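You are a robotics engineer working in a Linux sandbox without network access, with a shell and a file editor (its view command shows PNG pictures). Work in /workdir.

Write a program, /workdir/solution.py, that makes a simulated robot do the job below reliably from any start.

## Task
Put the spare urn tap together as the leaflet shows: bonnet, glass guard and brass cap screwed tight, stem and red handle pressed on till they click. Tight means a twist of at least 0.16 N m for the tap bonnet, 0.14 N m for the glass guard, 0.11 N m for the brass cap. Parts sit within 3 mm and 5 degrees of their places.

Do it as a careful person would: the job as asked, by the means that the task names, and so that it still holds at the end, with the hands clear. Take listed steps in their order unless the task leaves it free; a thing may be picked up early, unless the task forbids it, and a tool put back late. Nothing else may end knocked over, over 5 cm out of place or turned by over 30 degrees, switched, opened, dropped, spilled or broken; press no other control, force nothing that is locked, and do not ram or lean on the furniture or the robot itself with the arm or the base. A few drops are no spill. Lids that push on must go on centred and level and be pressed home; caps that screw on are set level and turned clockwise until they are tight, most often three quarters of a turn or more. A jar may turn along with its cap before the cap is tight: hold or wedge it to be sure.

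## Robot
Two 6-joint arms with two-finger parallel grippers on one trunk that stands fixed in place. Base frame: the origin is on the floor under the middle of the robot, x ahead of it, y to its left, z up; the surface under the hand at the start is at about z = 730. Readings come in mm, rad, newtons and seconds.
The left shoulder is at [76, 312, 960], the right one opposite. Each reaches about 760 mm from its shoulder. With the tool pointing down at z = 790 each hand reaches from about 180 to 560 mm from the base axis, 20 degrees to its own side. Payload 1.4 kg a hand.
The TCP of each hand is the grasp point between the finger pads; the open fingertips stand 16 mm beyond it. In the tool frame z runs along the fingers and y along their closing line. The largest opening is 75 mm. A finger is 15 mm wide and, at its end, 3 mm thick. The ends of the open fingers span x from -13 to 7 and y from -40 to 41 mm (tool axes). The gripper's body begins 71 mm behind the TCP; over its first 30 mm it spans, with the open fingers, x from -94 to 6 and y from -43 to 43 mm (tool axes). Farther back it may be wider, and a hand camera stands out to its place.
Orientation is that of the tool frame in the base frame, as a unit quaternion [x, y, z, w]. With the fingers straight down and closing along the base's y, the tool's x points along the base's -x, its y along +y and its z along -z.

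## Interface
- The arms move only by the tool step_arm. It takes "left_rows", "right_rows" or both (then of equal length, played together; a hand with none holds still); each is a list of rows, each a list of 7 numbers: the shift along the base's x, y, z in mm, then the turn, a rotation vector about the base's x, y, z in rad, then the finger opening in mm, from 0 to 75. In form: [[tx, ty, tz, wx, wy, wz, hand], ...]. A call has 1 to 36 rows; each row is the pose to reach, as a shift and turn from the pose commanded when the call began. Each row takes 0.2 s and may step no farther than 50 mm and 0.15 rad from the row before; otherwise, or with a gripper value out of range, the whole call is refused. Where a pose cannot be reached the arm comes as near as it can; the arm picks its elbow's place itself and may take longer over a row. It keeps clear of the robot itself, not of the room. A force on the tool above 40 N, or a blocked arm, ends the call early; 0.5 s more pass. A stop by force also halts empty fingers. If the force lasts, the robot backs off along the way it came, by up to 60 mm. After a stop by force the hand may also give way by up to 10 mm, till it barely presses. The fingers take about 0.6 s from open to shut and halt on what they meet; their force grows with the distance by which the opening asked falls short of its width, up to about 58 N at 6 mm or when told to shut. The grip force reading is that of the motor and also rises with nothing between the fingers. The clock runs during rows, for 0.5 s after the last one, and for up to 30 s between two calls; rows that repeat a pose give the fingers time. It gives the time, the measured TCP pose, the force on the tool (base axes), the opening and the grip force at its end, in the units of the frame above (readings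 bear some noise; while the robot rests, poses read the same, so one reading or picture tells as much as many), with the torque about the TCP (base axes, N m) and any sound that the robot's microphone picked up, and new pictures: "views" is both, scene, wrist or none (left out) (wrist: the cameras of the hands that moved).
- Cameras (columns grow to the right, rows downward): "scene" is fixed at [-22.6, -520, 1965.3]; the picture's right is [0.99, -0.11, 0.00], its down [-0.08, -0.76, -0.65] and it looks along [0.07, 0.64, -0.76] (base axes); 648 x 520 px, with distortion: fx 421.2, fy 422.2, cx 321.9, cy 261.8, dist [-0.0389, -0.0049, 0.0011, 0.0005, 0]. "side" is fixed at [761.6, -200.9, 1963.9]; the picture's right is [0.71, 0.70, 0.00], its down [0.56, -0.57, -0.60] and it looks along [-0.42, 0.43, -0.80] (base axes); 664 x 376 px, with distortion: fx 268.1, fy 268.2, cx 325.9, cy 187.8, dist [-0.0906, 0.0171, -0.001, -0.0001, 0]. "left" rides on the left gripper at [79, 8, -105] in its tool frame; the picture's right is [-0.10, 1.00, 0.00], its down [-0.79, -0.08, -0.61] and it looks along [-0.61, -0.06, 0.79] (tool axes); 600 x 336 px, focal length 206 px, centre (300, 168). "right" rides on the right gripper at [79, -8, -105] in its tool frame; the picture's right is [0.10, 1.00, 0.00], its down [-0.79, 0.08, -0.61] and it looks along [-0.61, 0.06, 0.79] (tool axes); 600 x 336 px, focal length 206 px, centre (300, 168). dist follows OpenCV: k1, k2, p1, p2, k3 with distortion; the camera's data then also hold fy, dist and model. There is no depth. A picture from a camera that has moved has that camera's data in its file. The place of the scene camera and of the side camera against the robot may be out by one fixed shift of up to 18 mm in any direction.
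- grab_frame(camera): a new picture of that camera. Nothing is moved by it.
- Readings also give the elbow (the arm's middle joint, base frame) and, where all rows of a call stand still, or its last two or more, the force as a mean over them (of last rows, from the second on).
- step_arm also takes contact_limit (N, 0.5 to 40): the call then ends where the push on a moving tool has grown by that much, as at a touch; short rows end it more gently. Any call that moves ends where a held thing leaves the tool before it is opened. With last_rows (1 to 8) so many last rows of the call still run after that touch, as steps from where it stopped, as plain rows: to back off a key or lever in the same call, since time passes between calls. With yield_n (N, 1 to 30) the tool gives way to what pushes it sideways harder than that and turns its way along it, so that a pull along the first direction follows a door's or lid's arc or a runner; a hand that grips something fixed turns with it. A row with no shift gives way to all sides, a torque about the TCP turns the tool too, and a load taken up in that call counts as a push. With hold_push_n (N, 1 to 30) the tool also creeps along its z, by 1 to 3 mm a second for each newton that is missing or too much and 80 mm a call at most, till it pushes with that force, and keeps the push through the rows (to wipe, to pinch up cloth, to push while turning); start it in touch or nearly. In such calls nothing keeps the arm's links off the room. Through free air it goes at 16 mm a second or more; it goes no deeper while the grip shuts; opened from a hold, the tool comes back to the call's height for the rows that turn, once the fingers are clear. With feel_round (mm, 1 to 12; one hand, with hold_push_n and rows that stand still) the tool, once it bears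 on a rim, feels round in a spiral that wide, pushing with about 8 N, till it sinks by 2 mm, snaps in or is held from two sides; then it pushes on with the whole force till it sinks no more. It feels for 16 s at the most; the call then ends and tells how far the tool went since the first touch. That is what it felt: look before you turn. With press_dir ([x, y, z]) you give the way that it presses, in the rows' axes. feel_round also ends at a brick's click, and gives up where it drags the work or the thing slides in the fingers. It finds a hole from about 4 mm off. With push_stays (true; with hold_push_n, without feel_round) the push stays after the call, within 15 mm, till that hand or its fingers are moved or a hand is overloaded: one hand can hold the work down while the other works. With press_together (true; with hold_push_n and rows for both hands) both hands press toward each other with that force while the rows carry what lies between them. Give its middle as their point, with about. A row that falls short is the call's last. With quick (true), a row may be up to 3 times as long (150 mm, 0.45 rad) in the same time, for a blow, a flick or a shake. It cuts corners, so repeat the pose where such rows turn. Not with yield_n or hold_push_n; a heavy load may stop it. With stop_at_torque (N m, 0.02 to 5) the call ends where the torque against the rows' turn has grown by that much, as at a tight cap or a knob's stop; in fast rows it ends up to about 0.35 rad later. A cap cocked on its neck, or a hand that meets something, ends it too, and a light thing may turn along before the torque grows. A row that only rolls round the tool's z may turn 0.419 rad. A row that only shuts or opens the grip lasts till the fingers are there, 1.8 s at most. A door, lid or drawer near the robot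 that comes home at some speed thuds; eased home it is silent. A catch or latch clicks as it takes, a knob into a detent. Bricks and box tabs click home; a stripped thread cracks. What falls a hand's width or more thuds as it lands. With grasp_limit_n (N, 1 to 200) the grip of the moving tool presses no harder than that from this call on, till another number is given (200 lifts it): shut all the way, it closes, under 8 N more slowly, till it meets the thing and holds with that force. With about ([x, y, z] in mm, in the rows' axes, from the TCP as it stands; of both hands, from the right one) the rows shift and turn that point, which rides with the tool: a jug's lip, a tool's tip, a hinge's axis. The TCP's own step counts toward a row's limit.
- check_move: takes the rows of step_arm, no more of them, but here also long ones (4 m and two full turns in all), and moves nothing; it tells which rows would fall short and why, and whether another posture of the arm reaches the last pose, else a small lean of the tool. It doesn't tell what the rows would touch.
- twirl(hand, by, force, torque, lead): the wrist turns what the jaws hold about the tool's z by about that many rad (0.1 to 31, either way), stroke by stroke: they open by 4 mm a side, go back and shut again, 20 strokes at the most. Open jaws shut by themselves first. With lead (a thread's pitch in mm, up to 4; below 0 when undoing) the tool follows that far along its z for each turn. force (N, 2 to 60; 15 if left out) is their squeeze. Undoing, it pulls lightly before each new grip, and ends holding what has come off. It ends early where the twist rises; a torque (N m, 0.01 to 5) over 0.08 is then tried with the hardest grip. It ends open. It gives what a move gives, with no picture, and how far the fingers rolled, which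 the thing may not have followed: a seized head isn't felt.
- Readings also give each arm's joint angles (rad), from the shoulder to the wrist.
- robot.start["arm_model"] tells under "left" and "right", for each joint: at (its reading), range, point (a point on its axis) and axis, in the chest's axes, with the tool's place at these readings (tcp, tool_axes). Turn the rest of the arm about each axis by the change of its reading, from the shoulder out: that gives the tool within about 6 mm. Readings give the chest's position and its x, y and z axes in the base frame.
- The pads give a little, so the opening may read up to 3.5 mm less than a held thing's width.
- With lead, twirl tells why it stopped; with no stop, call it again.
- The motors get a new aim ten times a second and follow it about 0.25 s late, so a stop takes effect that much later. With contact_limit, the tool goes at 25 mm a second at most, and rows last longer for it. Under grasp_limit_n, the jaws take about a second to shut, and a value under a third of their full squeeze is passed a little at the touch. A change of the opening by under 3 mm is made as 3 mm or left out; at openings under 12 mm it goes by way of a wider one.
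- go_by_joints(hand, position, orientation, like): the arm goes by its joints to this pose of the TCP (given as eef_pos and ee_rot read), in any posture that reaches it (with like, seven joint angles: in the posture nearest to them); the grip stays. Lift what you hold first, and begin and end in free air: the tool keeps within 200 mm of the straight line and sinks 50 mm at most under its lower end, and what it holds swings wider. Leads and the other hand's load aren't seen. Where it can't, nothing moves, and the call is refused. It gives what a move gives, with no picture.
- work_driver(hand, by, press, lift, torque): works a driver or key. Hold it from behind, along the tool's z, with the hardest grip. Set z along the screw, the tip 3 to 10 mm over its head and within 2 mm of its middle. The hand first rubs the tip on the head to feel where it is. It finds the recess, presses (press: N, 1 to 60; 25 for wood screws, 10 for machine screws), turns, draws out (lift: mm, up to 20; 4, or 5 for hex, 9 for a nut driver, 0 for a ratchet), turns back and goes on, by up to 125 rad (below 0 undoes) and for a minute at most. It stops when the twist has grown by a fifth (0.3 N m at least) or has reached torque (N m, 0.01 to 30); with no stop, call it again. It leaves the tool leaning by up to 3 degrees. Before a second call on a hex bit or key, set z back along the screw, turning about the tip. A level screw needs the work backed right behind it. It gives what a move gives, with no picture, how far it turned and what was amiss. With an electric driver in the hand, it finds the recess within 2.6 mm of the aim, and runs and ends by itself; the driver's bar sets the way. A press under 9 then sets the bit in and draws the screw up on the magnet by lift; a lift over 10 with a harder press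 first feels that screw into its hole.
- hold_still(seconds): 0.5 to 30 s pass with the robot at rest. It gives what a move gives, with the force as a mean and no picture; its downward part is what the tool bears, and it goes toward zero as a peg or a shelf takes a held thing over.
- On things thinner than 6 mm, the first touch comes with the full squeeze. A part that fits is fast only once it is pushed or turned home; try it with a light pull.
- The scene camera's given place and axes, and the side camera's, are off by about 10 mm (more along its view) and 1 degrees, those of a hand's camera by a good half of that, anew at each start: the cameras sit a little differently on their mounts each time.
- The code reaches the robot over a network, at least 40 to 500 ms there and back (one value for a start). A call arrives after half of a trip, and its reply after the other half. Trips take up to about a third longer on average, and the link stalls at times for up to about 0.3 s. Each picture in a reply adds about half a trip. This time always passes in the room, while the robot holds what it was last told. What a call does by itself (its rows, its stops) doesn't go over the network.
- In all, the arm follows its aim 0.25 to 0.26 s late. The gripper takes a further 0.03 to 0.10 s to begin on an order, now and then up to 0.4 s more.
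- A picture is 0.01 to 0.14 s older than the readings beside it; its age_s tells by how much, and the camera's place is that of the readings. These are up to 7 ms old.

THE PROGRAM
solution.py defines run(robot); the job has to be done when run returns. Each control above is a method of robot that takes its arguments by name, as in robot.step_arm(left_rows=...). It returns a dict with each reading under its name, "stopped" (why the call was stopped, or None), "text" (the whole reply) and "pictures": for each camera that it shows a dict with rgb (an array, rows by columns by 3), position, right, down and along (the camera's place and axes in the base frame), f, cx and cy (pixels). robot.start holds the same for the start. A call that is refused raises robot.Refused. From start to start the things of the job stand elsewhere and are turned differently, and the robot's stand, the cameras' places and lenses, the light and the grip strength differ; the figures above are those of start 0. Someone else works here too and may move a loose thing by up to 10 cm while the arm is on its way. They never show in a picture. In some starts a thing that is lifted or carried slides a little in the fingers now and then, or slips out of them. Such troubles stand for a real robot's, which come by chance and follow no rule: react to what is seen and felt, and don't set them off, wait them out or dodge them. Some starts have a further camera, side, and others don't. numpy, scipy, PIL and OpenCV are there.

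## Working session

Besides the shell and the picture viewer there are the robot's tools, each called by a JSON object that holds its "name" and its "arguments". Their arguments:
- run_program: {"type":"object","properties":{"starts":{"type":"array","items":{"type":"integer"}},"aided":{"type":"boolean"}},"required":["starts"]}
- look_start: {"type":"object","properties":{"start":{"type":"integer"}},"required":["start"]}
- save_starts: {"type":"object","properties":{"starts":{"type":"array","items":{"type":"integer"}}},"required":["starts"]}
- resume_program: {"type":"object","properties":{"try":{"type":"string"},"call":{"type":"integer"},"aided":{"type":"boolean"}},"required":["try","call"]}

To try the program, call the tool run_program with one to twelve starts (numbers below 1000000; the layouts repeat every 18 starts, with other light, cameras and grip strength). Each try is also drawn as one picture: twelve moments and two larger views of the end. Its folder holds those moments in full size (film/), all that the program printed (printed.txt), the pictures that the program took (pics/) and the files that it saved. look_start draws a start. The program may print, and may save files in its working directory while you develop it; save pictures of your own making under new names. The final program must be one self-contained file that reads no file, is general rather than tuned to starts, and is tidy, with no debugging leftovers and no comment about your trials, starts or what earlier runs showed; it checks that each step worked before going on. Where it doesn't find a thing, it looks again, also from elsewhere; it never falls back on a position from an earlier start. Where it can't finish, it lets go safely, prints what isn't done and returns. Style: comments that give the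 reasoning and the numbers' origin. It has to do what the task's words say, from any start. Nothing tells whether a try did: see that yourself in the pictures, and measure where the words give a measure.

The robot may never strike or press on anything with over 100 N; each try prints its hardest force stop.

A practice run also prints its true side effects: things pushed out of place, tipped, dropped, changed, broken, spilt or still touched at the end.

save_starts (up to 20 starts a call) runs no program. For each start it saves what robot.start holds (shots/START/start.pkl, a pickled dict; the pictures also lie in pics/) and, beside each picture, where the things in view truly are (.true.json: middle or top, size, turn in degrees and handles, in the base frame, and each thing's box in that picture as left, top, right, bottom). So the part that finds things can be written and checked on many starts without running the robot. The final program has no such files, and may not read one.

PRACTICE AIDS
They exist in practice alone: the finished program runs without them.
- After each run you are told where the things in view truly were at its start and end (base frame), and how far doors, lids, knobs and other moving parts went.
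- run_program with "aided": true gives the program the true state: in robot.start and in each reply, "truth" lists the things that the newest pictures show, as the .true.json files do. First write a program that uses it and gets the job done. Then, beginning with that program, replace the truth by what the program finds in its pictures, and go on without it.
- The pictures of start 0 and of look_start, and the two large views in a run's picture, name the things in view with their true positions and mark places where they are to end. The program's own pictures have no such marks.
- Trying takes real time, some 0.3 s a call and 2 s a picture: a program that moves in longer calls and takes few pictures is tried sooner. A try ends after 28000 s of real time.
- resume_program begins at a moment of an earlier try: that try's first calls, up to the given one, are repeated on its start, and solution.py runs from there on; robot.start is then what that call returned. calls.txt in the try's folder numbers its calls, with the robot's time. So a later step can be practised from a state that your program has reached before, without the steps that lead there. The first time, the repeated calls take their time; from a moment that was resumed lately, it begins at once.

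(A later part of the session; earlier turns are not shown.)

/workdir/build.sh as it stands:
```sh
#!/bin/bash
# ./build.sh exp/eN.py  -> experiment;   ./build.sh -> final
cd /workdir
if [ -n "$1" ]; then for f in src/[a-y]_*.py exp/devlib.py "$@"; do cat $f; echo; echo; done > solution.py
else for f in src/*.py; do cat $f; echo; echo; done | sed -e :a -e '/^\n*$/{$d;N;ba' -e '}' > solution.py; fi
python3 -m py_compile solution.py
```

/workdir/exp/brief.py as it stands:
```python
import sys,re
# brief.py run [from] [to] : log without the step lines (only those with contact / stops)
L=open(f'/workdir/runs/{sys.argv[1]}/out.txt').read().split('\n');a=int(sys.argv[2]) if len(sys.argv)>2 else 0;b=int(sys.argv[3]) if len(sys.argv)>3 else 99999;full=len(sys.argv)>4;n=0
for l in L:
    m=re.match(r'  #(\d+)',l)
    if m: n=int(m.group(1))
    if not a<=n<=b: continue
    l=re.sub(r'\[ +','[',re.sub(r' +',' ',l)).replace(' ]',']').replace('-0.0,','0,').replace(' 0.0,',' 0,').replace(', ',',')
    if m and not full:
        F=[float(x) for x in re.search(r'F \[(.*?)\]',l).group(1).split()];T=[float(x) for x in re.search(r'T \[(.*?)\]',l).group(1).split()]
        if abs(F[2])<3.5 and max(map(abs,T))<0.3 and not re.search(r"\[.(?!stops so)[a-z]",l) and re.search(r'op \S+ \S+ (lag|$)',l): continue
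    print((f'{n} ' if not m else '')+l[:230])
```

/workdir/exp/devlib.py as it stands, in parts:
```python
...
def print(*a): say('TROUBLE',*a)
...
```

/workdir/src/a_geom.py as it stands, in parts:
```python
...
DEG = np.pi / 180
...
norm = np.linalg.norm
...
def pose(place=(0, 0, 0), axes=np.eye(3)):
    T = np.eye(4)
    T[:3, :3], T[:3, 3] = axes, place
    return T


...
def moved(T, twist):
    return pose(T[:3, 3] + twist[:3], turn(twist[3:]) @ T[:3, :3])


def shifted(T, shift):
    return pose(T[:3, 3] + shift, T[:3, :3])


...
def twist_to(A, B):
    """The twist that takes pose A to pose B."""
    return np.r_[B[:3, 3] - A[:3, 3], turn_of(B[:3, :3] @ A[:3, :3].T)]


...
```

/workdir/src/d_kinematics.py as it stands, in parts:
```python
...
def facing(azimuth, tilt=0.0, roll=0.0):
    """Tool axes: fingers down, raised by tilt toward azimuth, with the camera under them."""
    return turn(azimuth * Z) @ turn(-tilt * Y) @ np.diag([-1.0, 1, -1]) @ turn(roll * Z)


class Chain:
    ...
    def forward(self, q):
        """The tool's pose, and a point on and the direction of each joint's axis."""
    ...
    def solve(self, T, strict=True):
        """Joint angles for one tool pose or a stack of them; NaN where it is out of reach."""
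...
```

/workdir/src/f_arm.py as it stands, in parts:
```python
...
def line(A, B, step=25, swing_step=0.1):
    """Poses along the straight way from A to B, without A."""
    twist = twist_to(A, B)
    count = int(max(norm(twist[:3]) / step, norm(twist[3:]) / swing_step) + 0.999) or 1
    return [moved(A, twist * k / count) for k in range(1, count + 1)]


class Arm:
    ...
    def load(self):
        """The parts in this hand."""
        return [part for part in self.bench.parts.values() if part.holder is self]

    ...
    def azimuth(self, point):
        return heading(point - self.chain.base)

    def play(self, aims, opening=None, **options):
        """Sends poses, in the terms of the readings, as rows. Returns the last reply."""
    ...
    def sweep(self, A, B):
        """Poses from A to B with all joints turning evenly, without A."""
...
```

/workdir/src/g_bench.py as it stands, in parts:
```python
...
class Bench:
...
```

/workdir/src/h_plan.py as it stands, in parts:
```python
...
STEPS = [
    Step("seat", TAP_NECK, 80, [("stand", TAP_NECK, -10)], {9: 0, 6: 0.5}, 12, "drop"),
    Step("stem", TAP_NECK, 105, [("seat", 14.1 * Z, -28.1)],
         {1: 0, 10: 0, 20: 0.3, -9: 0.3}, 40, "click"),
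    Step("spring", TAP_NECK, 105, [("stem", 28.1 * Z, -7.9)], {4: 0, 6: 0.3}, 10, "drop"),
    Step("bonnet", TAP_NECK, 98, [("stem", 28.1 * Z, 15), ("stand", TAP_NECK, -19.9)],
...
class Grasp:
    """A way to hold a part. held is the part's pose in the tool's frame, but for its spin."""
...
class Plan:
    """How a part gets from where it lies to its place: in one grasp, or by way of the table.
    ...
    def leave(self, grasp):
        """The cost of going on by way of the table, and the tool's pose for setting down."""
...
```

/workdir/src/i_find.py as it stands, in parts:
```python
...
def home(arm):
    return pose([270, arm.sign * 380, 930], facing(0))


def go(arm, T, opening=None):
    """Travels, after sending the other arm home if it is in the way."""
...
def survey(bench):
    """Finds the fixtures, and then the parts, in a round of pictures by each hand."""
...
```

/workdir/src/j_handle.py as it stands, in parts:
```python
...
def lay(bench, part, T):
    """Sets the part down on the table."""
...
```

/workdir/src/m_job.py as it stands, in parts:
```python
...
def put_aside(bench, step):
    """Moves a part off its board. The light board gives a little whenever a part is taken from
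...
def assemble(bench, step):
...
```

```bash
cd /workdir; cat src/l_finish.py src/m_job.py; cat exp/devlib.py exp/e10.py exp/ev.sh
```

```text
# ----------------------------------------------------------------------------------------------
# Pressing and screwing a part home, and checking it
# ----------------------------------------------------------------------------------------------
PITCH = 2.0  # mm that the threads lead in a turn


def gauge(plan):
    """How far above its home a part on its neck is seen to be; None if it isn't seen there."""
    bench, part, step = plan.bench, plan.part, plan.step
    top = max(part.place[2] - bench.stand.place[2], step.home) + 4
    heights = np.arange(step.home, top, 4)
    spin = pose(axes=turn(heading(part.local[:3, 0]) * Z))
    points = carry(plan.at_height(step.home), lathe([(part.shape.corners[:, 2].max(), 8)], sides=8))

    def seen(arm):
        part.put(plan.at_height(heights.mean()) @ spin, spread([0.3, 0.3, 3 + len(heights)], 1),
                 bench.stand)
        return bench.sight(bench.look(arm), part, 0.7 * plainness(part),
                           [plan.at_height(height) @ spin for height in heights]).good

    arms = sorted(bench.arms, key=lambda arm: norm(arm.camera.place - part.place))
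    for arm in arms:
        if norm(arm.camera.place - part.place) < 240 and seen(arm):
            return part.place[2] - bench.stand.place[2] - step.home
    for arm in arms:
        T = bench.vantage(arm, points, lambda sights: np.exp(-((sights[:, 2] + 0.55) / 0.3) ** 2),
                          (150, 180, 220, 280), bench.parts.values())
        if T is not None:
            go(arm, T)
            if seen(arm):
                return part.place[2] - bench.stand.place[2] - step.home
    return None


def regrip(plan, grasp, T, squeeze):
    """Takes hold of a part that is on its neck, with the other arm out of the way."""
    other = plan.bench.other(grasp.arm)
    if norm(other.place - home(other)[:3, 3]) > 30:
        other.travel(home(other))
    reach_for(plan.bench, plan.part, grasp, T)
    clasp(plan.part, grasp, squeeze)


def press(plan):
    """Presses harder and harder, straight down, till the part is heard to snap on."""
    bench, part = plan.bench, plan.part
    grasp, T = plan.pushing()
    regrip(plan, grasp, T, 200)
    arm, snaps = grasp.arm, bench.snaps
    rest, point = arm.aim, arm.reading[:3, 3] + part.place - arm.place
    for force in range(5, 60, 4):
        reply = arm.play(line(arm.aim, arm.chain.pressing(rest, point, force), 5, 0.03))
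        if bench.snaps > snaps or reply["stopped"] or arm.force[2] > 35:  # the arm stops at 40 N
            break
    if not reply["stopped"]:
        arm.play(line(arm.aim, rest, 8, 0.05))
    let_go(arm)
    if bench.snaps == snaps:
        raise Trouble(f"the {part.name} did not click")


def screw(plan):
    """Turns the part clockwise, stroke by stroke, till it is tight.

    The hand leans, so it goes round the part's axis on a cone. The grip is light enough to slip
    at about 0.6 N m, before the stand would turn along."""
    bench, part, step = plan.bench, plan.part, plan.step
    grasp, tools = plan.turning()
    regrip(plan, grasp, tools[0], step.squeeze)
    arm, stroke = grasp.arm, 10 * (len(tools) - 1)
    first, lead = arm.T, twist_to(arm.reading_at(arm.T), arm.aim)
    axis, travel = part.place, max(0, part.place[2] - bench.stand.place[2] - step.home)
    turned = 0

    def orders(angles, push):
        """The orders for these angles (degrees) from the stroke's start, pressing with push."""
        sunk = min(travel, PITCH * turned / 360) * Z
        poses = [shifted(turned_about(first, axis, turn(-a * DEG * Z)), -sunk) for a in angles]
        aims = [moved(arm.reading_at(T), lead) for T in poses]
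        return [arm.chain.pressing(aim, aim[:3, 3] + axis - T[:3, 3], push)
                for aim, T in zip(aims, poses)]

    def angle_now():
        return -turn_of(arm.T[:3, :3] @ first[:3, :3].T)[2] / DEG

    def twist():
        """The torque on the hand about the part's axis; the wrist's friction adds up to 0.15."""
        return arm.torque[2] + np.cross(arm.place - axis, arm.force)[2] / 1000

    while turned < 360 * (travel / PITCH + 2):
        arm.play(orders([0], 5))
        stopped = arm.play(orders(range(5, stroke + 1, 5), 5), stop_at_torque=0.25)["stopped"]
        at = angle_now()
        turned += at
        if stopped:  # it is tight if it resists for some degrees more
            twists = []
            for more in (3, 6, 9):
                arm.play(line(arm.aim, orders([at + more], 3)[0], 10, 0.05))
                twists.append(twist())
            if np.median(twists) > step.tight + 0.17:
                arm.play(orders([angle_now()], 0))
                return let_go(arm)
        at = angle_now()
        arm.play(line(arm.aim, orders([at], 0)[0], 10, 0.05))
        arm.grip(grasp.opening)
        arm.play(orders(np.linspace(at, 0, int(abs(at) / 6) + 2)[1:], 0))
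        clasp(part, grasp, step.squeeze)
    let_go(arm)
    raise Trouble(f"the {part.name} does not get tight")
# ----------------------------------------------------------------------------------------------
# The job
# ----------------------------------------------------------------------------------------------
def bring(bench, step, to_lay=False):
    """Takes the part, and either fits it or lays it where it can be taken in a better way."""
    part = bench.parts[step.name]
    if part.holder is None:
        locate(bench, part)
    plan = Plan(bench, step)
    if part.holder is None:
        take(bench, part, *plan.take(to_lay), step.squeeze)
    grasp = Grasp(part.holder, part.local, part.holder.opening + 1)
    (fit_cost, fit_pose), (lay_cost, lay_pose) = plan.fitting(grasp), plan.leave(grasp)
    if fit_cost < lay_cost + 1 and not to_lay:
        Fitting(plan, grasp, fit_pose).run()
    elif lay_pose is not None:
        lay(bench, part, lay_pose)
    else:
        raise Trouble(f"the {part.name} can be neither fitted nor laid down")


def finish(bench, step):
    """Brings a part that is on its neck home, and checks that it is."""
    plan = Plan(bench, step)
    part, high = plan.part, gauge(plan)
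    if high is None:
        part.leads = [part.place * [1, 1, 0] + (TABLE + 20) * Z]
        part.holder, part.known = None, False
        raise Trouble(f"the {step.name} is not on its neck")
    if step.finish == "click":
        press(plan)
    else:
        if step.finish == "screw":
            screw(plan)
            high = gauge(plan) or 0
        if high > 3:
            raise Trouble(f"the {step.name} sits {high:.0f} mm too high")
    part.put(shifted(part.T, (bench.stand.place[2] + step.home - part.place[2]) * Z),
             spread(0.4, 0.7), bench.stand)


def put_aside(bench, step):
    """Moves a part off its board. The light board gives a little whenever a part is taken from
    it, and that is enough to set the guard rolling over its edge and off the table."""
    part = bench.parts[step.name]
    for _ in range(4):
        try:
            if part.holder is None and part.known and all(
                    board.shape.distance(carry(inv(board.T) @ part.T, part.shape.corners)).min() > 6
                    for board in bench.boards):
                return
            bring(bench, step, to_lay=True)
        except Trouble as trouble:
            print(f"Setback: {trouble}.")


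def assemble(bench, step):
    part, setbacks = bench.parts[step.name], 0
    for _ in range(14):
        try:
            if part.holder is bench.stand:
                return finish(bench, step)
            bring(bench, step)
        except Trouble as trouble:
            print(f"Setback: {trouble}.")
            setbacks += 1
            if setbacks > 6:
                raise
    raise Trouble(f"the {step.name} could not be brought to its place")
# ---- development only: logging and truth
import pickle, builtins, traceback, time, resource
cv2.setNumThreads(0)
_f=open('out.txt','a')
def print(*a): say('TROUBLE',*a)
def say(*a): builtins.print(*a,file=_f,flush=True)
np.set_printoptions(suppress=True,precision=2,linewidth=200)
TRUTH={};VIEWS=[];B=[];START=[];RECS=[]
NAMES={'seat':'silicone seat','stem':'tap stem','spring':'tap spring','bonnet':'tap bonnet','handle':'red tap handle','bush':'rubber bush','tube':'sight glass tube','guard':'glass guard','cap':'brass cap','stand':'tap service stand'}
class Spy:
    def __init__(s,robot):
        s.robot=robot;s.start=robot.start;s.Refused=robot.Refused;s.n=0;s.tr(robot.start)
    def tr(s,r):
        for t in r.get('truth',[]) or []:
            o=TRUTH.get(t['name'])
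            if o and norm(np.array(o['centre'])-t['centre'])>4 and not any(NAMES[p.name]==t['name'] for a in (B[0].arms if B else []) for p in a.load): say('    TRUTH moved',t['name'],o['centre'],t['centre'],'tilt',t['tilt'])
            TRUTH[t['name']]=t
    def __getattr__(s,name):
        def f(**k):
            r=getattr(s.robot,name)(**k);s.n+=1;s.last=r
            if name!='grab_frame':
                h=k.get('hand') or ('left' if 'left_rows' in k else 'right');rows=k.get(h+'_rows')
                opt={a:(np.round(b,2).tolist() if not isinstance(b,str) else b) for a,b in k.items() if not a.endswith('_rows') and a!='hand'}
                extra=[l for l in r['text'].split('\n') if l and not l.startswith(('left_','right_','time_s','chest')) and 'joints allow' not in l]
                say(f'  #{s.n} t{r["time_s"]:.0f} {name[:4]} {h[0]}',(len(rows),np.round(rows[-1],1).tolist()) if rows else '',opt or '','p',np.array(r[h+'_eef_pos']),'F',np.array(r[h+'_force']),'T',np.array(r[h+'_torque']),'op',r[h+'_opening'],r[h+'_grasp_force'],r['stopped'] or '',extra or '',lag(h,k,r))
            s.tr(r);return r
        return f
def lag(h,k,r):
    if not B or h+'_rows' not in k: return ''
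    a=B[0].arms[h=='right'];t=twist_to(moved(a.aim,np.array(k[h+'_rows'][-1][:6])),read_pose(r,h));return 'lag '+str((t*[1,1,1,57,57,57]).round(1))
def tru(n):
    t=TRUTH.get(NAMES[n]);return t and (t['centre'],t['yaw'],t['tilt'])
def show(T): return f'{T[:3,3].round(1)} z{T[:3,2].round(2)} yaw{heading(T[:3,0])/DEG:.1f}'
def keep(view,name,items=(),c=None,r=60,size=400):
    im=np.clip(255*(np.maximum(view.image,0)/1.35)**0.7,0,255).astype('uint8')[...,::-1].copy()
    if c is None: s=size/600*1.5;M=np.array([[-s,0,599*s],[0,-s,335*s]]);wh=(int(600*s),int(336*s))
    else:
        d=norm(c-view.T[:3,3]);s=size/2/(r*view.f/d);u=view.project(c);M=np.array([[-s,0,size/2+s*u[0]],[0,-s,size/2+s*u[1]]]);wh=(size,size)
    o=cv2.warpAffine(im,M,wh,flags=cv2.INTER_CUBIC)
    for shape,T in items:
        e=Edges(shape,T,view,120 if shape is not STAND else 600)
        for uv,ou in zip(e.uv,e.outer):
            x,y=np.round(M@[uv[0],uv[1],1]).astype(int)
            if 0<=x<o.shape[1] and 0<=y<o.shape[0]: o[y:y+2,x:x+2]=(0,255,0) if ou else (255,0,255)
    VIEWS.append(name);cv2.imwrite(f'v{name}.jpg',o)
def run(robot):
    t0=time.time();START.append({k:v for k,v in robot.start.items()})
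    try: main(Spy(robot))
    except Exception: say(traceback.format_exc());builtins.print(traceback.format_exc()[-200:])
    say('real',round(time.time()-t0),'cpu',round(time.process_time()),'MB',resource.getrusage(0).ru_maxrss//1000)
    if B: refresh(B[0]);pickle.dump(RECS,open('recs.pkl','wb'))
def refresh(b):
    for c in b.cameras:
        if hasattr(c,'rec') and (c.rec['n']>=b.robot.n-12 or b.robot.n<60):
            c.rec['T']=c.T;c.rec['things']={t.name+str(k)*(t.name=='board'):(t.T,t.holder is b.stand) for k,t in enumerate([*b.boards,b.stand,*b.parts.values()]) if t.known}
_bi=Bench.__init__
def _b(self,robot): _bi(self,robot);B.append(self)
Bench.__init__=_b
_snap=Bench.snap
def _s(self,arm):
    refresh(self);v=_snap(self,arm);v.n=self.robot.n;v.side=arm.side;o=self.other(arm);p=self.robot.last['pictures'][arm.side]
    v.rec=dict(n=v.n,side=arm.side,pic={k:p[k] for k in('f','cx','cy')},T=v.T,truth=dict(TRUTH),hands=[(round(2*arm.opening)/2,v.hands[0][1]),(round(o.opening),v.hands[1][1])],tag='',things={});RECS.append(v.rec);v.camera.rec=v.rec;return v
Bench.snap=_s
def checkpoint(b,name):
    th=b.world.things;ix=lambda h:None if h is None else ('a',b.arms.index(h)) if h in b.arms else ('t',th.index(h))
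    D=dict(n=b.robot.n,mean=b.world.mean,cov=b.world.cov,things=[(t.name,t.slot,t.local,t.known,ix(t.holder),getattr(t,'leads',[])) for t in th],arms=[(a.aim,a.reading,a.ordered) for a in b.arms],start=START[0],views=[th.index(c) for c in b.cameras],truth=TRUTH)
    pickle.dump(D,open(f'ck_{name}.pkl','wb'));say('CHECKPOINT',name,'call',b.robot.n)
def restore(robot,path):
    D=pickle.load(open(path,'rb'));now=robot.start;robot.start=D['start'];b=Bench(robot);th=b.world.things;robot.n=D['n'];TRUTH.update(D['truth']);START[0]=D['start']
    for t,(name,slot,local,known,h,leads) in zip(th,D['things']):
        t.slot,t.local,t.known,t.leads=slot,local,known,leads;t.holder=None if h is None else b.arms[h[1]] if h[0]=='a' else th[h[1]]
    b.world.mean,b.world.cov=D['mean'],D['cov']
    for a,(aim,reading,ordered) in zip(b.arms,D['arms']): a.aim,a.reading,a.ordered=aim,reading,ordered;a.note(now)
    b.cameras=[th[k] for k in D['views']];b.last_view=View(D['start']['pictures']['left'],np.eye(4))
    return b
_sight=Bench.sight
def _si(self,view,thing,*a,**k):
    T0=thing.T;f=_sight(self,view,thing,*a,**k)
    if thing.name in PARTS:
        say(f'    sight {view.side[0]} {thing.name} sup{f.support:.2f} seen{f.seen:.2f}','' if f.good else 'BAD','moved',(twist_to(T0,thing.T)*[1,1,1,57,57,57]).round(1),'err',err(self,thing))
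        self.stage(view);keep(view,f'{view.n:04d}{view.side[0]}_{thing.name}{f.support:.2f}',[(thing.shape,thing.T)]+[(STAND,self.stand.T)]*bool(norm(thing.place-self.stand.place)<230),thing.place,thing.shape.radius+22,300)
    return f
Bench.sight=_si
def err(b,thing):
    t=TRUTH.get(NAMES[thing.name]);s=TRUTH.get(NAMES['stand'])
    if not t or not s: return ''
    return f"{(thing.place-carry(b.stand.T,[0,3,46])+s['centre']-t['centre']).round(1)} tilt{angle(thing.T[:3,2],Z)/DEG:.0f}:{t['tilt']} z{t['centre'][2]-730:.0f}"
def al(g): return f'{g.arm.side[0]} a{np.arctan2(-g.held[0,2],-g.held[2,2])/DEG:.0f} {g.held[:3,3].round(0)} w{g.width:.0f}'
def wrapm(cls,name,after):
    o=getattr(cls,name)
    def f(self,*a,**k): r=o(self,*a,**k);after(self,r,*a);return r
    setattr(cls,name,f)
def wrapf(name,after):
    o=globals()[name]
    def f(*a,**k): r=o(*a,**k);after(r,*a);return r
    globals()[name]=f
def tz(n):
    t=tru(n);s=TRUTH.get(NAMES['stand'])
    if not t: return ''
    c,sn=np.cos(s['yaw']*DEG),np.sin(s['yaw']*DEG);d=np.array(t[0])-s['centre'];nk=next(x for x in STEPS if x.name==n).neck
    return f"true({c*d[0]+sn*d[1]:.0f},{-sn*d[0]+c*d[1]+3-nk[1]:.0f},z{t[0][2]-730:.0f} yaw{wrap((t[1]-s['yaw'])*DEG)/DEG:.0f} tilt{t[2]})"
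def ev(*a): say('EV',f'#{B[0].robot.n}',*a)
wrapm(Plan,'take',lambda s,r,*a:ev('take',al(r[0]),f'cost{s.cost:.1f}'))
wrapm(Plan,'pushing',lambda s,r:ev('pushing',al(r[0])))
wrapm(Plan,'turning',lambda s,r:ev('turning',al(r[0]),len(r[1])))
wrapm(Fitting,'descend',lambda s,r,place,meets,until:ev('descend',r,f'h{s.height:.1f} gate{meets:.1f} until{until:.1f} F{s.arm.force[2]:.1f}'))
wrapm(Fitting,'enter',lambda s,r,n,u:ev('entered',f'h{s.height:.1f}',tz(s.step.name)))
wrapm(Fitting,'post_observer',lambda s,r,p:ev('observer',s.observer and round(norm(s.observer.camera.place-p)),al(s.grasp)))
wrapm(Fitting,'release',lambda s,r:checkpoint(s.bench,s.step.name+'_on'))
wrapf('locate',lambda r,b,p:ev('located',p.place.round(0),err(b,p)))
wrapf('lay',lambda r,b,p,T:ev('laid'))
wrapf('gauge',lambda r,pl:ev('gauge',r and round(r,1),tz(pl.step.name)))
wrapf('press',lambda r,pl:ev('pressed'))
wrapf('screw',lambda r,pl:ev('screwed'))
def job(b,steps):
    for st in steps:
        if st.name=='bush': say('EV ===== aside');put_aside(b,STEPS[7]);checkpoint(b,'aside')
        say('EV =====',st.name);assemble(b,st);checkpoint(b,st.name)
    say('EV ALL DONE')
def main(robot):
    b=Bench(robot);survey(b);say([(n,err(b,p) if p.known else None) for n,p in b.parts.items()])
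    checkpoint(b,'survey')
    job(b,STEPS[5:])
#!/bin/bash
# ev.sh RUNPREFIX [pattern] [exclude] : event lines of all starts of a run
for d in /workdir/runs/$1*; do echo "## $(basename $d)"; grep -a "${2:-^EV\|^TROUBLE\|Trouble:\|Error\|^real}" $d/out.txt | grep -av "${3:-XXX}" | sed 's/^EV //; s/  */ /g; s/\[ /[/g; s/\. / /g; s/\.\]/]/g; s/TROUBLE Setback:/!!/' | cut -c1-120 | uniq -c | sed 's/^ *1 //'; done
```

```bash
cd /workdir
cat > src/z_main.py <<'E'
def clear_away(bench):
    """Lays down what a hand still holds, and takes both hands away from the work."""
    for arm in bench.arms:
        try:
            for part in arm.load:
                plan = Plan(bench, next(step for step in STEPS if step.name == part.name))
                T = plan.leave(Grasp(arm, part.local, arm.opening + 1))[1]
                if T is not None:
                    lay(bench, part, T)
            go(arm, home(arm))
        except (Trouble, bench.robot.Refused) as trouble:
            print(f"While clearing away: {trouble}.")


def run(robot):
    bench, left = Bench(robot), list(STEPS)
    try:
        survey(bench)
        while left:
            if left[0].name == "bush":
                put_aside(bench, STEPS[7])
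            assemble(bench, left[0])
            print(f"The {left.pop(0).name} is fitted.")
    except (Trouble, robot.Refused) as trouble:
        print(f"Giving up: {trouble}. Not fitted: {', '.join(step.name for step in left)}.")
    clear_away(bench)
E
cat exp/e11.py; python3 - <<'E'
import pickle,numpy as np
np.set_printoptions(suppress=True,precision=2,linewidth=200)
D=pickle.load(open('/workdir/runs/018_start8/joints.pkl','rb'));print(len(D),D[0])
E
```

```text
def main(robot):
    b=Bench(robot);a=b.arms[1];rng=np.random.default_rng(0);L=[]
    T=pose([500,20,960],facing(a.azimuth(np.array([500,20,0])),40*DEG))
    a.play(a.sweep(a.aim,T));q0=a.chain.solve(a.aim);q=q0.copy();d=np.ones(6)
    for k in range(260):
        d=np.where(rng.random(6)<0.3,-d,d);d=np.where(abs(q-q0)>0.06,-np.sign(q-q0),d)
        s=d*np.exp(rng.uniform(np.log(0.0007),np.log(0.02),6));n=int(rng.choice([1,1,3,6]))
        r=a.play([a.chain.forward(q+s*(i+1)/n)[0] for i in range(n)]);q=q+s
        L.append(dict(q=q.copy(),s=s,n=n,got=a.chain.solve(a.reading),j=r['right_joint angles'],t=r['time_s']))
    pickle.dump(L,open('joints.pkl','wb'))
260 {'q': array([0.63, 0.6 , 1.21, 0.6 , 0.01, 0.  ]), 's': array([ 0.01, -0.01, -0.  , -0.02,  0.01,  0.  ]), 'n': 1, 'got': array([ 0.63,  0.61,  1.21,  0.6 ,  0.01, -0.  ]), 'j': [0.632, 0.609, 0.0, 1.213, 0.6, 1.562, -0.003], 't': 5.4}
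```

```bash
cd /workdir; export OMP_NUM_THREADS=1; cat > exp/t_lag.py <<'E'
exec(''.join(open('/workdir/src/'+f).read() for f in('a_geom.py','d_kinematics.py')))
import pickle
np.set_printoptions(suppress=True,precision=2,linewidth=200)
ch=Chain(np.array([76,-312,960.]))
for s in (8,3):
    D=pickle.load(open(f'/workdir/runs/018_start{s}/joints.pkl','rb'))
    C=[ch.forward(d['q'])[0] for d in D];G=[ch.forward(d['got'])[0] for d in D]
    sc=np.array([1,1,1,57,57,57])
    lag=np.array([twist_to(c,g) for c,g in zip(C,G)])*sc
    st=np.array([twist_to(a,b) for a,b in zip(C,C[1:])])*sc
    print('lag mean',lag.mean(0),'sd',lag.std(0),'step sd',st.std(0))
    A=np.c_[lag[:-1],st,np.ones(len(st))];W=np.linalg.lstsq(A,lag[1:],rcond=None)[0]
    print(W.T);print('res',(lag[1:]-A@W).std(0))
    ql=np.array([d['got']-d['q'] for d in D])*1e3;qs=np.array([d['s'] for d in D])*1e3
    print('joint lag mean',ql.mean(0),'sd',ql.std(0))
    A=np.c_[ql[:-1],qs[1:],np.tanh(qs[1:]/3),np.ones(len(st))];W=np.linalg.lstsq(A,ql[1:],rcond=None)[0]
    print(W.T);print('res',(ql[1:]-A@W).std(0))
E
python3 exp/t_lag.py
```

```text
lag mean [-0.14  0.1  -0.44 -0.   -0.06  0.01] sd [0.76 0.79 1.58 0.23 0.23 0.23] step sd [3.12 4.1  5.05 0.58 0.67 0.63]
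[[ 0.18 -0.14 -0.08  0.17 -0.75 -0.13  0.02  0.03  0.1  -0.23  0.93  0.22 -0.18]
 [-0.11  0.29 -0.06  0.69  0.11 -0.07  0.07 -0.    0.11 -0.86  0.5  -0.12  0.04]
 [-0.24 -0.33  0.1   1.31 -1.04 -0.2   0.42  0.31 -0.03 -1.01  1.99 -0.08 -0.47]
 [-0.03 -0.   -0.01  0.39 -0.08 -0.02  0.04  0.03  0.02 -0.43  0.14  0.02 -0.01]
 [ 0.03  0.03  0.04 -0.1   0.48  0.02 -0.06 -0.04 -0.04  0.16 -0.59  0.   -0.01]
 [ 0.01 -0.01 -0.    0.03  0.02  0.39 -0.01  0.02  0.01 -0.08 -0.01 -0.36  0.01]]
res [0.63 0.54 1.02 0.13 0.14 0.12]
joint lag mean [ 0.52 -0.93  3.65 -3.55 -0.74 -0.16] sd [1.48 3.66 5.57 5.15 4.   4.  ]
[[ 0.33  0.04  0.04  0.02  0.06  0.05 -0.02  0.01 -0.    0.01  0.06  0.02 -0.54 -0.15 -0.01  0.15 -0.31 -0.04  0.38]
 [ 0.03  0.21 -0.03  0.02  0.02  0.02  0.02 -0.24 -0.05 -0.08  0.07 -0.03 -0.33 -0.89  0.24  0.15 -0.75  0.12 -0.51]
 [ 0.35  0.09  0.16 -0.07  0.03 -0.07 -0.06  0.28  0.03  0.16 -0.2  -0.03  0.7  -1.99 -0.14  0.14  1.73 -0.18  2.72]
 [-0.35 -0.15 -0.04  0.32 -0.03  0.06  0.08 -0.17 -0.12 -0.36  0.08  0.02 -0.8   1.14  0.91 -0.17 -0.45  0.34 -2.31]
 [ 0.07 -0.09 -0.06 -0.02  0.34 -0.04 -0.04  0.01  0.    0.01 -0.27 -0.09  0.38 -0.16 -0.14 -0.53 -0.87  0.67 -0.4 ]
 [ 0.18 -0.02 -0.03 -0.01  0.05  0.36  0.02  0.04  0.   -0.06  0.08 -0.1   0.25 -0.26 -0.11  0.53 -0.76 -2.59  0.  ]]
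res [1.17 2.26 5.07 3.71 2.38 1.92]
lag mean [-0.09  0.24 -0.14 -0.06 -0.07 -0.07] sd [0.7  0.81 1.51 0.24 0.25 0.25] step sd [3.12 4.1  5.05 0.58 0.67 0.63]
[[ 0.05 -0.1  -0.1   0.27 -1.13 -0.05  0.01  0.01  0.13 -0.21  1.17  0.22 -0.14]
 [ 0.01  0.3  -0.1   0.71 -0.1   0.08  0.07  0.    0.11 -0.98  0.57 -0.17  0.22]
 [-0.33  0.02  0.11  0.58 -1.44 -0.16  0.33  0.23 -0.05 -0.87  1.64 -0.01 -0.26]
 [-0.03 -0.01 -0.02  0.48 -0.07 -0.05  0.04  0.03  0.02 -0.44  0.15  0.03 -0.04]
 [ 0.01  0.02  0.03 -0.11  0.51 -0.07 -0.05 -0.03 -0.04  0.15 -0.59  0.02 -0.05]
 [ 0.01  0.    0.   -0.05  0.01  0.4  -0.01  0.04 -0.   -0.1  -0.04 -0.44 -0.05]]
res [0.51 0.52 0.9  0.13 0.13 0.12]
joint lag mean [ 1.27 -0.14  0.94 -1.25 -2.89  0.93] sd [1.4  3.47 5.   5.15 4.2  4.59]
[[ 0.24  0.05 -0.04 -0.05  0.02  0.01 -0.07  0.02 -0.02  0.03  0.04 -0.   -0.04 -0.19  0.31 -0.14 -0.13  0.07  1.  ]
 [ 0.16  0.26  0.05  0.03 -0.   -0.01 -0.02 -0.19 -0.01  0.03 -0.01  0.   -0.03 -1.23 -0.24 -0.82  0.19 -0.1  -0.26]
 [-0.53 -0.02  0.09 -0.05 -0.    0.02  0.05  0.21 -0.09 -0.1  -0.03 -0.02 -0.12 -1.27  0.77  2.4  -0.19 -0.1   1.53]
 [ 0.46 -0.03  0.07  0.4  -0.03  0.01 -0.08 -0.13 -0.07 -0.21  0.   -0.04  0.86  0.86  0.49 -1.86  0.27  0.49 -1.65]
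 [ 0.17 -0.06  0.06  0.07  0.36  0.03  0.06  0.07  0.02 -0.04 -0.32  0.   -0.46 -0.48 -0.58 -0.11 -0.6  -0.   -2.01]
 [-0.11 -0.   -0.03 -0.02  0.03  0.44 -0.03 -0.07 -0.01 -0.02  0.06 -0.22  0.5   0.53 -0.04  0.35 -0.3  -1.86  0.84]]
res [1.15 2.13 4.61 3.58 2.53 1.95]
```

```bash
cd /workdir; export OMP_NUM_THREADS=1; cat > exp/t_lag2.py <<'E'
import re,glob,sys,numpy as np
np.set_printoptions(suppress=True,precision=2,linewidth=200)
R=[]
for f in sum((glob.glob(f'/workdir/runs/{p}*/out.txt') for p in sys.argv[1:]),[]):
    last={}
    for l in open(f):
        m=re.match(r'  #(\d+) t\d+ step (\w) \((\d+), \[(.*?)\]\) (.*?) p \[(.*?)\] F \[(.*?)\].*lag \[(.*?)\]',l)
        if not m: continue
        v=lambda s:np.array(s.replace(',',' ').split(),float)
        h=m[2];st=v(m[4]);F=v(m[7]);lag=v(m[8])
        if h in last and int(m[3])==1 and not m[5].strip() and F[2]<2.5 and last[h][1][2]<2.5: R.append(np.r_[last[h][0],st[:3],lag])
        last[h]=lag,F
R=np.array(R);n=np.linalg.norm(R[:,6:9],axis=1)
for lo,hi in((0,.7),(.7,1.3),(1.3,2),(2,3),(3,5.1)):
    r=R[(n>=lo)&(n<hi)];A=np.c_[r[:,:3],r[:,6:9],np.ones(len(r))];W=np.linalg.lstsq(A,r[:,9:12],rcond=None)[0]
    print(lo,hi,len(r),'lag sd',r[:,9:12].std(0),'mean',r[:,9:12].mean(0),'res',(r[:,9:12]-A@W).std(0),'dlag',(r[:,9:12]-r[:,:3]).std(0));print(W.T)
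E
python3 exp/t_lag2.py 016 017; python3 exp/brief.py 017_start3 150 200 full | cut -c1-170 | grep -v sight | head -50
```

```text
0 0.7 34 lag sd [0.95 0.75 1.38] mean [-0.78  0.3  -0.75] res [0.49 0.49 0.85] dlag [0.59 0.61 1.07]
[[ 0.83 -0.03  0.02 -0.68 -0.05  0.48 -0.04]
 [-0.09  0.64  0.06 -0.05  0.42  0.07  0.08]
 [ 0.36  0.05  0.5  -0.51  0.11  0.06 -0.09]]
0.7 1.3 199 lag sd [1.26 1.1  1.67] mean [-0.97  0.22 -0.64] res [0.65 0.57 1.04] dlag [0.68 0.59 1.16]
[[ 0.84 -0.    0.06 -0.05  0.08  0.1  -0.03]
 [-0.07  0.88  0.02 -0.02 -0.04  0.04 -0.02]
 [ 0.02 -0.03  0.72  0.29  0.02 -0.32 -0.27]]
1.3 2 220 lag sd [1.57 1.14 2.  ] mean [-0.69  0.19 -0.06] res [0.77 0.59 1.13] dlag [0.84 0.63 1.37]
[[ 0.74 -0.1   0.09  0.12 -0.13  0.11 -0.07]
 [-0.08  0.77 -0.03  0.01 -0.11  0.02  0.02]
 [ 0.1  -0.03  0.75  0.59 -0.07 -0.34 -0.22]]
2 3 234 lag sd [1.49 1.07 1.77] mean [-0.89  0.14  0.21] res [0.71 0.54 1.21] dlag [0.75 0.6  1.4 ]
[[ 0.86 -0.01 -0.02 -0.12  0.14  0.09  0.09]
 [-0.1   0.75 -0.01  0.05 -0.1   0.03  0.01]
 [ 0.2  -0.17  0.55  0.26  0.03 -0.21  0.  ]]
3 5.1 315 lag sd [1.4  1.13 1.56] mean [-1.01  0.14  0.33] res [0.76 0.59 1.09] dlag [0.81 0.67 1.22]
[[ 0.74 -0.06  0.07  0.03 -0.04  0.05 -0.14]
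 [-0.11  0.73  0.09 -0.08 -0.04  0.04  0.09]
 [ 0.22  0.01  0.57  0.26 -0.08 -0.14 -0.26]]
 #150 t215 step r (1,[-0.9,-0.1,0.1,0,0,0,20.4]) p [522.9 -191.3 799.8] F [-2.1 -0.6 0.9] T [0.08 -0.01 0.04] op 20.0 0.1 lag [-0.1 0.9 1. 0.3 0. 0.1]
 #151 t216 step r (1,[0.0,0,0,0,0,0,0.0]) {'grasp_limit_n': 15} p [522.3 -191.8 799.6] F [-2.9 -0.3 -0.4] T [0.02 -0.04 -0.03] op 12.0 17.3 lag [-0.7 0.4 0.8 0.1 -0. 0.1]
 #152 t218 step r (5,[-0.6,0.3,35.7,0,0,0,0.0]) p [521.2 -191.6 833.4] F [0.9 -0.1 -1.2] T [0.03 -0.05 -0.03] op 12.0 16.4 lag [-1.2 0.3 -1.2 -0. 0.2 -0.]
 #154 t221 step r (12,[-17.5,306.0,76.6,0,0,0.6,0.0]) p [504.2 114.3 914.5] F [0.9 1.2 0.8] T [0.01 -0.02 -0.01] op 12.0 16.6 lag [-0.7 0.2 3.4 -0.2 -0.3 -0.4]
 #156 t222 step r (1,[0.1,-0.7,-10.2,0,0,0,0.0]) p [503.3 112. 902.4] F [3.8 2.7 1.2] T [-0.06 0.02 0.02] op 12.0 17.0 lag [-1.7 -1.4 1.4 -0.2 0.2 -0.1]
 #157 t223 step l (1,[0.0,0,0,0,0,0,0.0]) {'grasp_limit_n': 200} p [521. 233.9 885.6] F [-0.2 0.6 0.5] T [0.01 -0.01 0.02] op 0.0 41.0 lag [-1.3 0.6 0.6 0. 0.2 0.1]
 #158 t225 step l (5,[-30.7,0.6,7.7,0,0,0.3,0.0]) p [489.9 233.7 890.9] F [3.7 -0.2 -0.6] T [0.02 0.05 -0.04] op 0.0 40.8 lag [-1.7 -0.2 -1.8 0.1 0.2 -0.3]
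158 EV #158 observer 223 r a46 [8. 0. 18.] w13
 #161 t226 step r (1,[0.7,0.4,-2.4,0,0,0,0.0]) p [504. 112.6 900.7] F [-1.1 0.3 0.9] T [-0.02 0.02 -0.03] op 12.0 17.1 lag [-1.7 -1.2 2.1 -0.1 -0.1 -0.3]
 #162 t227 step r (1,[0.8,0.3,-3.9,0,0,0,0.0]) p [505.8 114. 896.6] F [-4.3 -3.5 -0.7] T [-0.01 -0.03 -0.06] op 12.0 17.1 lag [-0.8 -0.1 1.9 -0.1 -0.3 -0.2]
 #163 t228 step r (1,[-0.3,-0.7,-2.1,0,0,0,0.0]) p [505.4 113.4 895.2] F [0.3 -0.4 1.2] T [-0.02 0.01 -0.03] op 12.0 17.5 lag [-0.9 -0. 2.6 -0.1 -0.5 -0.2]
 #164 t229 step r (1,[0.1,0,-0.7,0,0,0,0.0]) p [505.2 112.7 893.1] F [-5. -3.8 0.2] T [-0.02 -0.07 -0.01] op 12.0 17.3 lag [-1.2 -0.7 1.2 -0.1 -0.3 -0.3]
 #165 t230 step r (1,[0.2,0.7,1.4,0,0,0,0.0]) p [506.6 114.5 894.9] F [-6.2 -4.1 -0.7] T [0.02 -0.06 -0.02] op 12.0 17.4 lag [-0. 0.4 1.5 0.1 -0.4 -0.1]
 #168 t231 step r (1,[-1.4,-1.0,-2.2,0,0,0,0.0]) p [504.8 114.2 891.9] F [-5.7 -5.9 -0.7] T [0.09 0.02 0.03] op 12.0 17.2 lag [-0.4 1.1 0.8 0. -0.5 -0.1]
 #169 t232 step r (1,[0.4,-0.6,0.8,0,0,0,0.0]) p [504.9 114.1 892.4] F [-1.3 -0.3 -0.4] T [0.04 0.01 0.01] op 12.0 16.8 lag [-0.7 1.6 0.5 0.1 -0.5 -0.]
 #170 t233 step r (1,[0.3,-0.5,0.3,0,0,0,0.0]) p [505.4 113.4 892.5] F [-2.6 -2.6 -0.5] T [0.03 -0.05 -0.02] op 12.0 17.0 lag [-0.4 1.4 0.3 0. -0.4 -0.]
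 #171 t234 step r (1,[-0.1,0.1,-1.4,0,0,0,0.0]) p [504.4 112.9 890.8] F [2.5 1. 0.1] T [0. 0.02 -0.05] op 12.0 16.7 lag [-1.3 0.9 0.1 -0.1 -0.2 -0.1]
 #172 t234 step r (1,[0.8,0.7,-1.1,0,0,0,0.0]) p [505.2 113. 890.8] F [-3.4 -4.3 -0.4] T [-0.03 -0.01 -0.01] op 12.0 16.4 lag [-1.3 0.3 1.2 -0.2 -0. -0.1]
 #173 t235 step r (1,[0,0.6,-1.1,0,0,0,0.0]) p [504.7 113.1 887.2] F [3.5 2.7 0.6] T [-0.09 0.01 -0.01] op 12.0 17.0 lag [-1.8 -0.2 -1.3 -0.2 0.1 -0.1]
 #174 t236 step r (1,[0.5,0.6,2.5,0,0,0,0.0]) p [506.5 114.6 891.2] F [-3.1 -2.9 2.7] T [0.06 -0.08 -0.06] op 12.0 17.2 lag [-0.4 0.7 0.3 0.2 -0.2 -0.]
 #175 t237 step r (1,[0.0,0,-2.5,0,0,0,0.0]) p [506.8 114.6 890.6] F [-0.5 0.2 1.4] T [-0.04 0. 0.02] op 12.0 17.0 lag [-0.1 0.7 2.2 0.2 -0.2 -0.]
 #176 t238 step r (1,[-0.3,0,-4.4,0,0,0,0.0]) p [505.6 113.6 885.6] F [1.1 0.7 1.5] T [-0.03 0.03 0.01] op 12.0 17.5 lag [-1. -0.3 1.6 -0. 0. -0.1]
 #177 t239 step r (1,[0.9,1.1,-1.9,0,0,0,0.0]) p [506.1 114.6 882.3] F [-4.7 -3.8 -0.4] T [-0.05 0.02 0.04] op 12.0 17.0 lag [-1.4 -0.4 0.2 -0.4 0.4 -0.1]
 #178 t240 step r (1,[0.4,0.1,-1.1,0,0,0,0.0]) p [506. 114.8 880.8] F [2.5 2. 3.2] T [-0.08 0.07 0.02] op 12.0 17.3 lag [-1.9 -0.3 -0.2 -0.4 0.3 -0.1]
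 #179 t240 step r (1,[0.5,0,0.4,0,0,0,0.0]) p [506.3 114.5 880.8] F [-2.4 -2.8 -1.4] T [0. -0.02 -0.02] op 12.0 16.7 lag [-2.1 -0.5 -0.6 -0.4 0.3 -0.1]
179 EV #179 descend True h131.6 gate142.4 until132.0 F-1.4
179 EV #181 entered h131.7 true(1,-0,z132 yaw-80 tilt0)
 #182 t242 step r (1,[0.0,0,0,0,0,0,21.0]) {'grasp_limit_n': 200} p [507.1 114.3 881.] F [-3.5 -2.8 0.4] T [-0.06 0.03 -0.02] op 20.8 0.0 lag [-1.3 -0.7 -0.4 -0.3 0.2 -0.
 #183 t244 step r (5,[-11.5,-10.9,43.1,0,0,0,21.0]) p [496.6 105.5 923.3] F [3.2 2. 0.1] T [0.02 -0.05 0.01] op 20.8 0.0 lag [-0.3 1.3 -1.3 0.3 -0.2 -0.1]
183 CHECKPOINT tube_on call 183
183 EV #184 gauge 0.1 true(1,-0,z132 yaw-80 tilt0)
183 CHECKPOINT tube call 184
183 EV ===== guard
 #185 t249 step l (9,[-168.0,-70.1,-96.9,0,0.4,0.4,0.0]) p [323.9 163.3 796.6] F [1. -0.4 -0.3] T [-0.02 0.03 -0.03] op 0.0 41.3 lag [0.3 -0.5 0.8 -0.3 -0. -0.3]
 #187 t253 step l (14,[-30.6,-7.8,17.1,0.1,0.2,-1.3,0.0]) p [293.9 155.4 812.1] F [-1.4 -0.3 -0.2] T [-0.02 -0.04 0.03] op 0.0 41.0 lag [0.9 -0.6 -0.8 0.1 -0.1 0.2]
187 EV #188 located [295. 175. 746.] [-3.1 3.4 1.8] tilt87:92 z14
187 EV #188 take l a52 [2. 0. 11.] w25 cost1.9
 #189 t261 step l (16,[-4.0,1.5,-11.1,1.0,0.2,-1.1,33.1]) p [289. 156.6 801.3] F [-0.7 2.9 1.4] T [-0.08 -0.01 0.03] op 33.0 0.2 lag [0. -0.9 -0.5 -0.6 -0.2 0.3]
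 #191 t263 step l (3,[3.3,4.2,-26.3,0,0,0.1,33.1]) p [291.5 161.2 776.1] F [-0.1 -0.1 0.2] T [0.03 0.06 0.04] op 33.0 0.1 lag [-0.8 -0.6 0.6 -0.2 0.4 -0.1]
 #193 t264 step l (1,[0.5,1.1,-4.0,0,0,0,33.1]) p [291.6 162.4 771.6] F [-0.9 2.2 1.8] T [0.02 0.07 0.] op 33.0 0.1 lag [-1.2 -0.5 0.1 -0.2 0.3 0.1]
 #194 t265 step l (1,[0.9,1.0,-3.5,0,0,0,33.1]) p [292.4 163.1 768.1] F [-1.2 2.1 1.9] T [-0.02 0.06 0.04] op 33.0 0.1 lag [-1.3 -0.8 0. -0.3 0.4 0.1]
 #195 t265 step l (1,[0.6,1.4,-3.9,0,0,0,33.1]) p [293.4 164.6 763.9] F [-0.7 2.2 1.2] T [-0.06 0.04 0.01] op 33.0 0.1 lag [-1. -0.8 -0.2 -0.2 0.3 0.1]
 #196 t266 step l (1,[0.1,1.0,-3.7,0,0,0,33.1]) p [293.1 165.5 760.5] F [-1.8 1.4 1.3] T [0.03 0.06 0.06] op 33.0 0.0 lag [-1.4 -0.9 0.1 -0.2 0.5 -0.2]
 #198 t267 step l (1,[0.3,0.4,-1.9,0,0,0,33.1]) p [293.4 166.1 758.7] F [-1.2 1.2 1.] T [0.02 0.06 0.01] op 33.0 0.1 lag [-1.4 -0.7 0.2 -0.1 0.3 -0.2]
 #199 t268 step l (1,[0.3,0.3,-2.1,0,0,0,33.1]) p [293.7 166.4 758.] F [-2.9 1.2 6.9] T [-0.68 0.12 -0.12] op 32.8 0.2 lag [-1.5 -0.7 1.6 -0.1 0.3 -0.2]
 #200 t269 step l (1,[0.0,0,1.5,0,0,0,33.1]) p [293.8 166.4 758.2] F [-2.3 -0.5 4.6] T [-0.59 0.13 -0.14] op 32.8 0.1 lag [-1.4 -0.7 0.3 -0.1 0.3 -0.2]
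```

```bash
cd /workdir; cat > exp/e12.py <<'E'
def main(robot):
    b=Bench(robot);a=b.arms[1];rng=np.random.default_rng(0);L=[]
    for P,az,tilt,roll in (([500,20,960],0,40,0),([540,-100,900],20,50,0),([480,60,940],-15,35,25),([520,-250,900],0,10,0)):
        P=np.array(P);T=pose(P,facing(a.azimuth(P)+az*DEG,tilt*DEG,roll*DEG))
        a.play(a.sweep(a.aim,T))
        for mode in (0,1,2,0,1,2,0,1,2):
            G=moved(T,np.r_[rng.normal(0,3,3),rng.normal(0,0.02,3)]);a.play(line(a.aim,G,5));E=[]
            for it in range(4):
                e=twist_to(a.reading,G);E.append(-e)
                aim=moved(a.aim,e);q=a.chain.solve(aim);d=a.chain.solve(shifted(aim,6*Z))-q
                if mode==0: a.play([shifted(aim,h*Z) for h in (6,4,2,0)])
                else:
                    d=np.sign(d)*np.maximum(abs(d),np.array([0.004,0.008,0.012,0.015,0.015,0.015]))
                    a.play([a.chain.forward(q+s*d)[0] for s in ((1,.66,.33,0) if mode==1 else (1,1,.75,.5,.25,0))])
            E.append(-twist_to(a.reading,G))
            for k in range(1,5):
                a.play([shifted(a.aim,-2*Z)]);E.append(-twist_to(a.reading,shifted(G,-2*k*Z)))
            L.append((mode,np.array(E)))
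    pickle.dump(L,open('ilc.pkl','wb'))
E
./build.sh exp/e12.py
```

```text
(no output)
```

{"name": "run_program", "arguments": {"starts": [3,8], "aided": true}}

```text
start 3: the program ran to its end; ended at 398 s after 328 calls; force stops 0; side effects: none; picture: runs/019_start3/film.png
truly, at the start (base frame, mm): tap service stand middle [511.0, 105.0, 776.0], turned 24.0 degrees; silicone seat middle [559.0, 245.0, 752.0], turned -73.0 degrees; rubber bush middle [523.0, -130.0, 745.0], turned -70.0 degrees; sight glass tube middle [523.0, -190.0, 783.0], turned -90.0 degrees; tap stem middle [532.0, 347.0, 745.0], turned -157.0 degrees; tap bonnet middle [661.0, 279.0, 758.0], turned 31.0 degrees; red tap handle middle [481.0, 352.0, 745.0], turned 123.0 degrees; glass guard middle [666.0, -88.0, 750.0], turned 154.0 degrees; brass cap middle [616.0, -196.0, 746.0], turned -145.0 degrees; first tap parts board middle [568.0, 300.0, 740.0], turned -90.0 degrees
truly, at the end (base frame, mm): tap service stand middle [511.0, 105.0, 776.0], turned 24.0 degrees; silicone seat middle [559.0, 245.0, 752.0], turned -73.0 degrees; rubber bush middle [523.0, -130.0, 745.0], turned -70.0 degrees; sight glass tube middle [523.0, -190.0, 783.0], turned -90.0 degrees; tap stem middle [532.0, 347.0, 745.0], turned -157.0 degrees; tap bonnet middle [661.0, 279.0, 758.0], turned 31.0 degrees; red tap handle middle [481.0, 352.0, 745.0], turned 123.0 degrees; glass guard middle [666.0, -88.0, 750.0], turned 154.0 degrees; brass cap middle [616.0, -196.0, 746.0], turned -145.0 degrees; second tap parts board middle [568.0, -150.0, 744.0], turned -90.0 degrees; first tap parts board middle [568.0, 300.0, 740.0], turned -90.0 degrees

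start 8: the program ran to its end; ended at 460 s after 328 calls; force stops 0; side effects: none; picture: runs/019_start8/film.png
truly, at the start (base frame, mm): tap service stand middle [516.0, 39.0, 776.0], turned -2.0 degrees; silicone seat middle [491.0, 360.0, 741.0], turned -179.0 degrees; tap spring middle [427.0, 298.0, 746.0], turned 77.0 degrees; rubber bush middle [473.0, -137.0, 745.0], turned 77.0 degrees; sight glass tube middle [473.0, -240.0, 783.0], turned -90.0 degrees; tap stem middle [411.0, 328.0, 737.0], turned -45.0 degrees; tap bonnet middle [577.0, 327.0, 758.0], turned 84.0 degrees; red tap handle middle [481.0, 256.0, 745.0], turned 38.0 degrees; glass guard middle [607.0, -267.0, 751.0], turned -42.0 degrees; brass cap middle [561.0, -191.0, 746.0], turned -78.0 degrees; second tap parts board middle [518.0, -200.0, 744.0], turned -90.0 degrees; first tap parts board middle [518.0, 250.0, 740.0], turned -90.0 degrees
truly, at the end (base frame, mm): tap service stand middle [516.0, 39.0, 776.0], turned -2.0 degrees; silicone seat middle [491.0, 360.0, 741.0], turned -179.0 degrees; tap spring middle [427.0, 298.0, 746.0], turned 77.0 degrees; rubber bush middle [473.0, -137.0, 745.0], turned 77.0 degrees; sight glass tube middle [473.0, -240.0, 783.0], turned -90.0 degrees; tap stem middle [411.0, 328.0, 737.0], turned -45.0 degrees; tap bonnet middle [577.0, 327.0, 758.0], turned 84.0 degrees; red tap handle middle [481.0, 256.0, 745.0], turned 38.0 degrees; glass guard middle [607.0, -267.0, 751.0], turned -42.0 degrees; brass cap middle [561.0, -191.0, 746.0], turned -78.0 degrees; second tap parts board middle [518.0, -200.0, 744.0], turned -90.0 degrees; first tap parts board middle [518.0, 250.0, 740.0], turned -90.0 degrees
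```

```bash
cd /workdir; python3 - <<'E'
import pickle,numpy as np
np.set_printoptions(suppress=True,precision=2,linewidth=200)
for s in (3,8):
    L=pickle.load(open(f'runs/019_start{s}/ilc.pkl','rb'))
    for m in range(3):
        E=np.array([e for k,e in L if k==m])
        print(s,m,'lat rms',np.sqrt((E[:,:,:2]**2).sum(2).mean(0)),'z',np.sqrt((E[:,:,2]**2).mean(0)),'rot',57*np.sqrt((E[:,:,3:]**2).sum(2).mean(0))[[0,1,2,4,8]])
E
```

```text
3 0 lat rms [1.43 0.91 0.83 0.67 0.74 0.72 0.67 0.75 0.72] z [1.39 1.87 1.48 1.38 0.89 1.01 1.24 0.81 1.12] rot [0.57 0.31 0.29 0.29 0.28]
3 1 lat rms [1.09 1.24 1.1  0.75 0.88 0.84 0.88 0.83 0.94] z [1.8  2.09 1.8  1.6  1.35 1.31 1.17 0.88 1.  ] rot [0.54 0.57 0.4  0.31 0.26]
3 2 lat rms [1.13 1.22 1.05 0.67 0.95 0.62 0.54 0.55 0.77] z [1.43 2.38 1.76 1.3  1.22 1.23 1.19 1.23 1.41] rot [0.54 0.45 0.39 0.31 0.33]
8 0 lat rms [1.53 1.04 0.71 0.84 0.86 0.78 0.79 0.8  0.7 ] z [1.84 1.82 1.51 1.25 1.33 1.03 1.   0.96 1.42] rot [0.56 0.3  0.32 0.32 0.28]
8 1 lat rms [1.09 1.38 1.21 0.8  0.86 0.67 0.77 0.9  0.89] z [1.64 1.9  1.71 0.88 1.01 0.75 1.13 1.03 1.12] rot [0.58 0.59 0.3  0.27 0.27]
8 2 lat rms [1.2  1.32 0.97 1.09 0.92 0.66 0.97 0.96 0.95] z [1.69 2.46 1.33 1.17 1.46 1.36 1.36 1.09 1.17] rot [0.57 0.63 0.34 0.23 0.24]
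```

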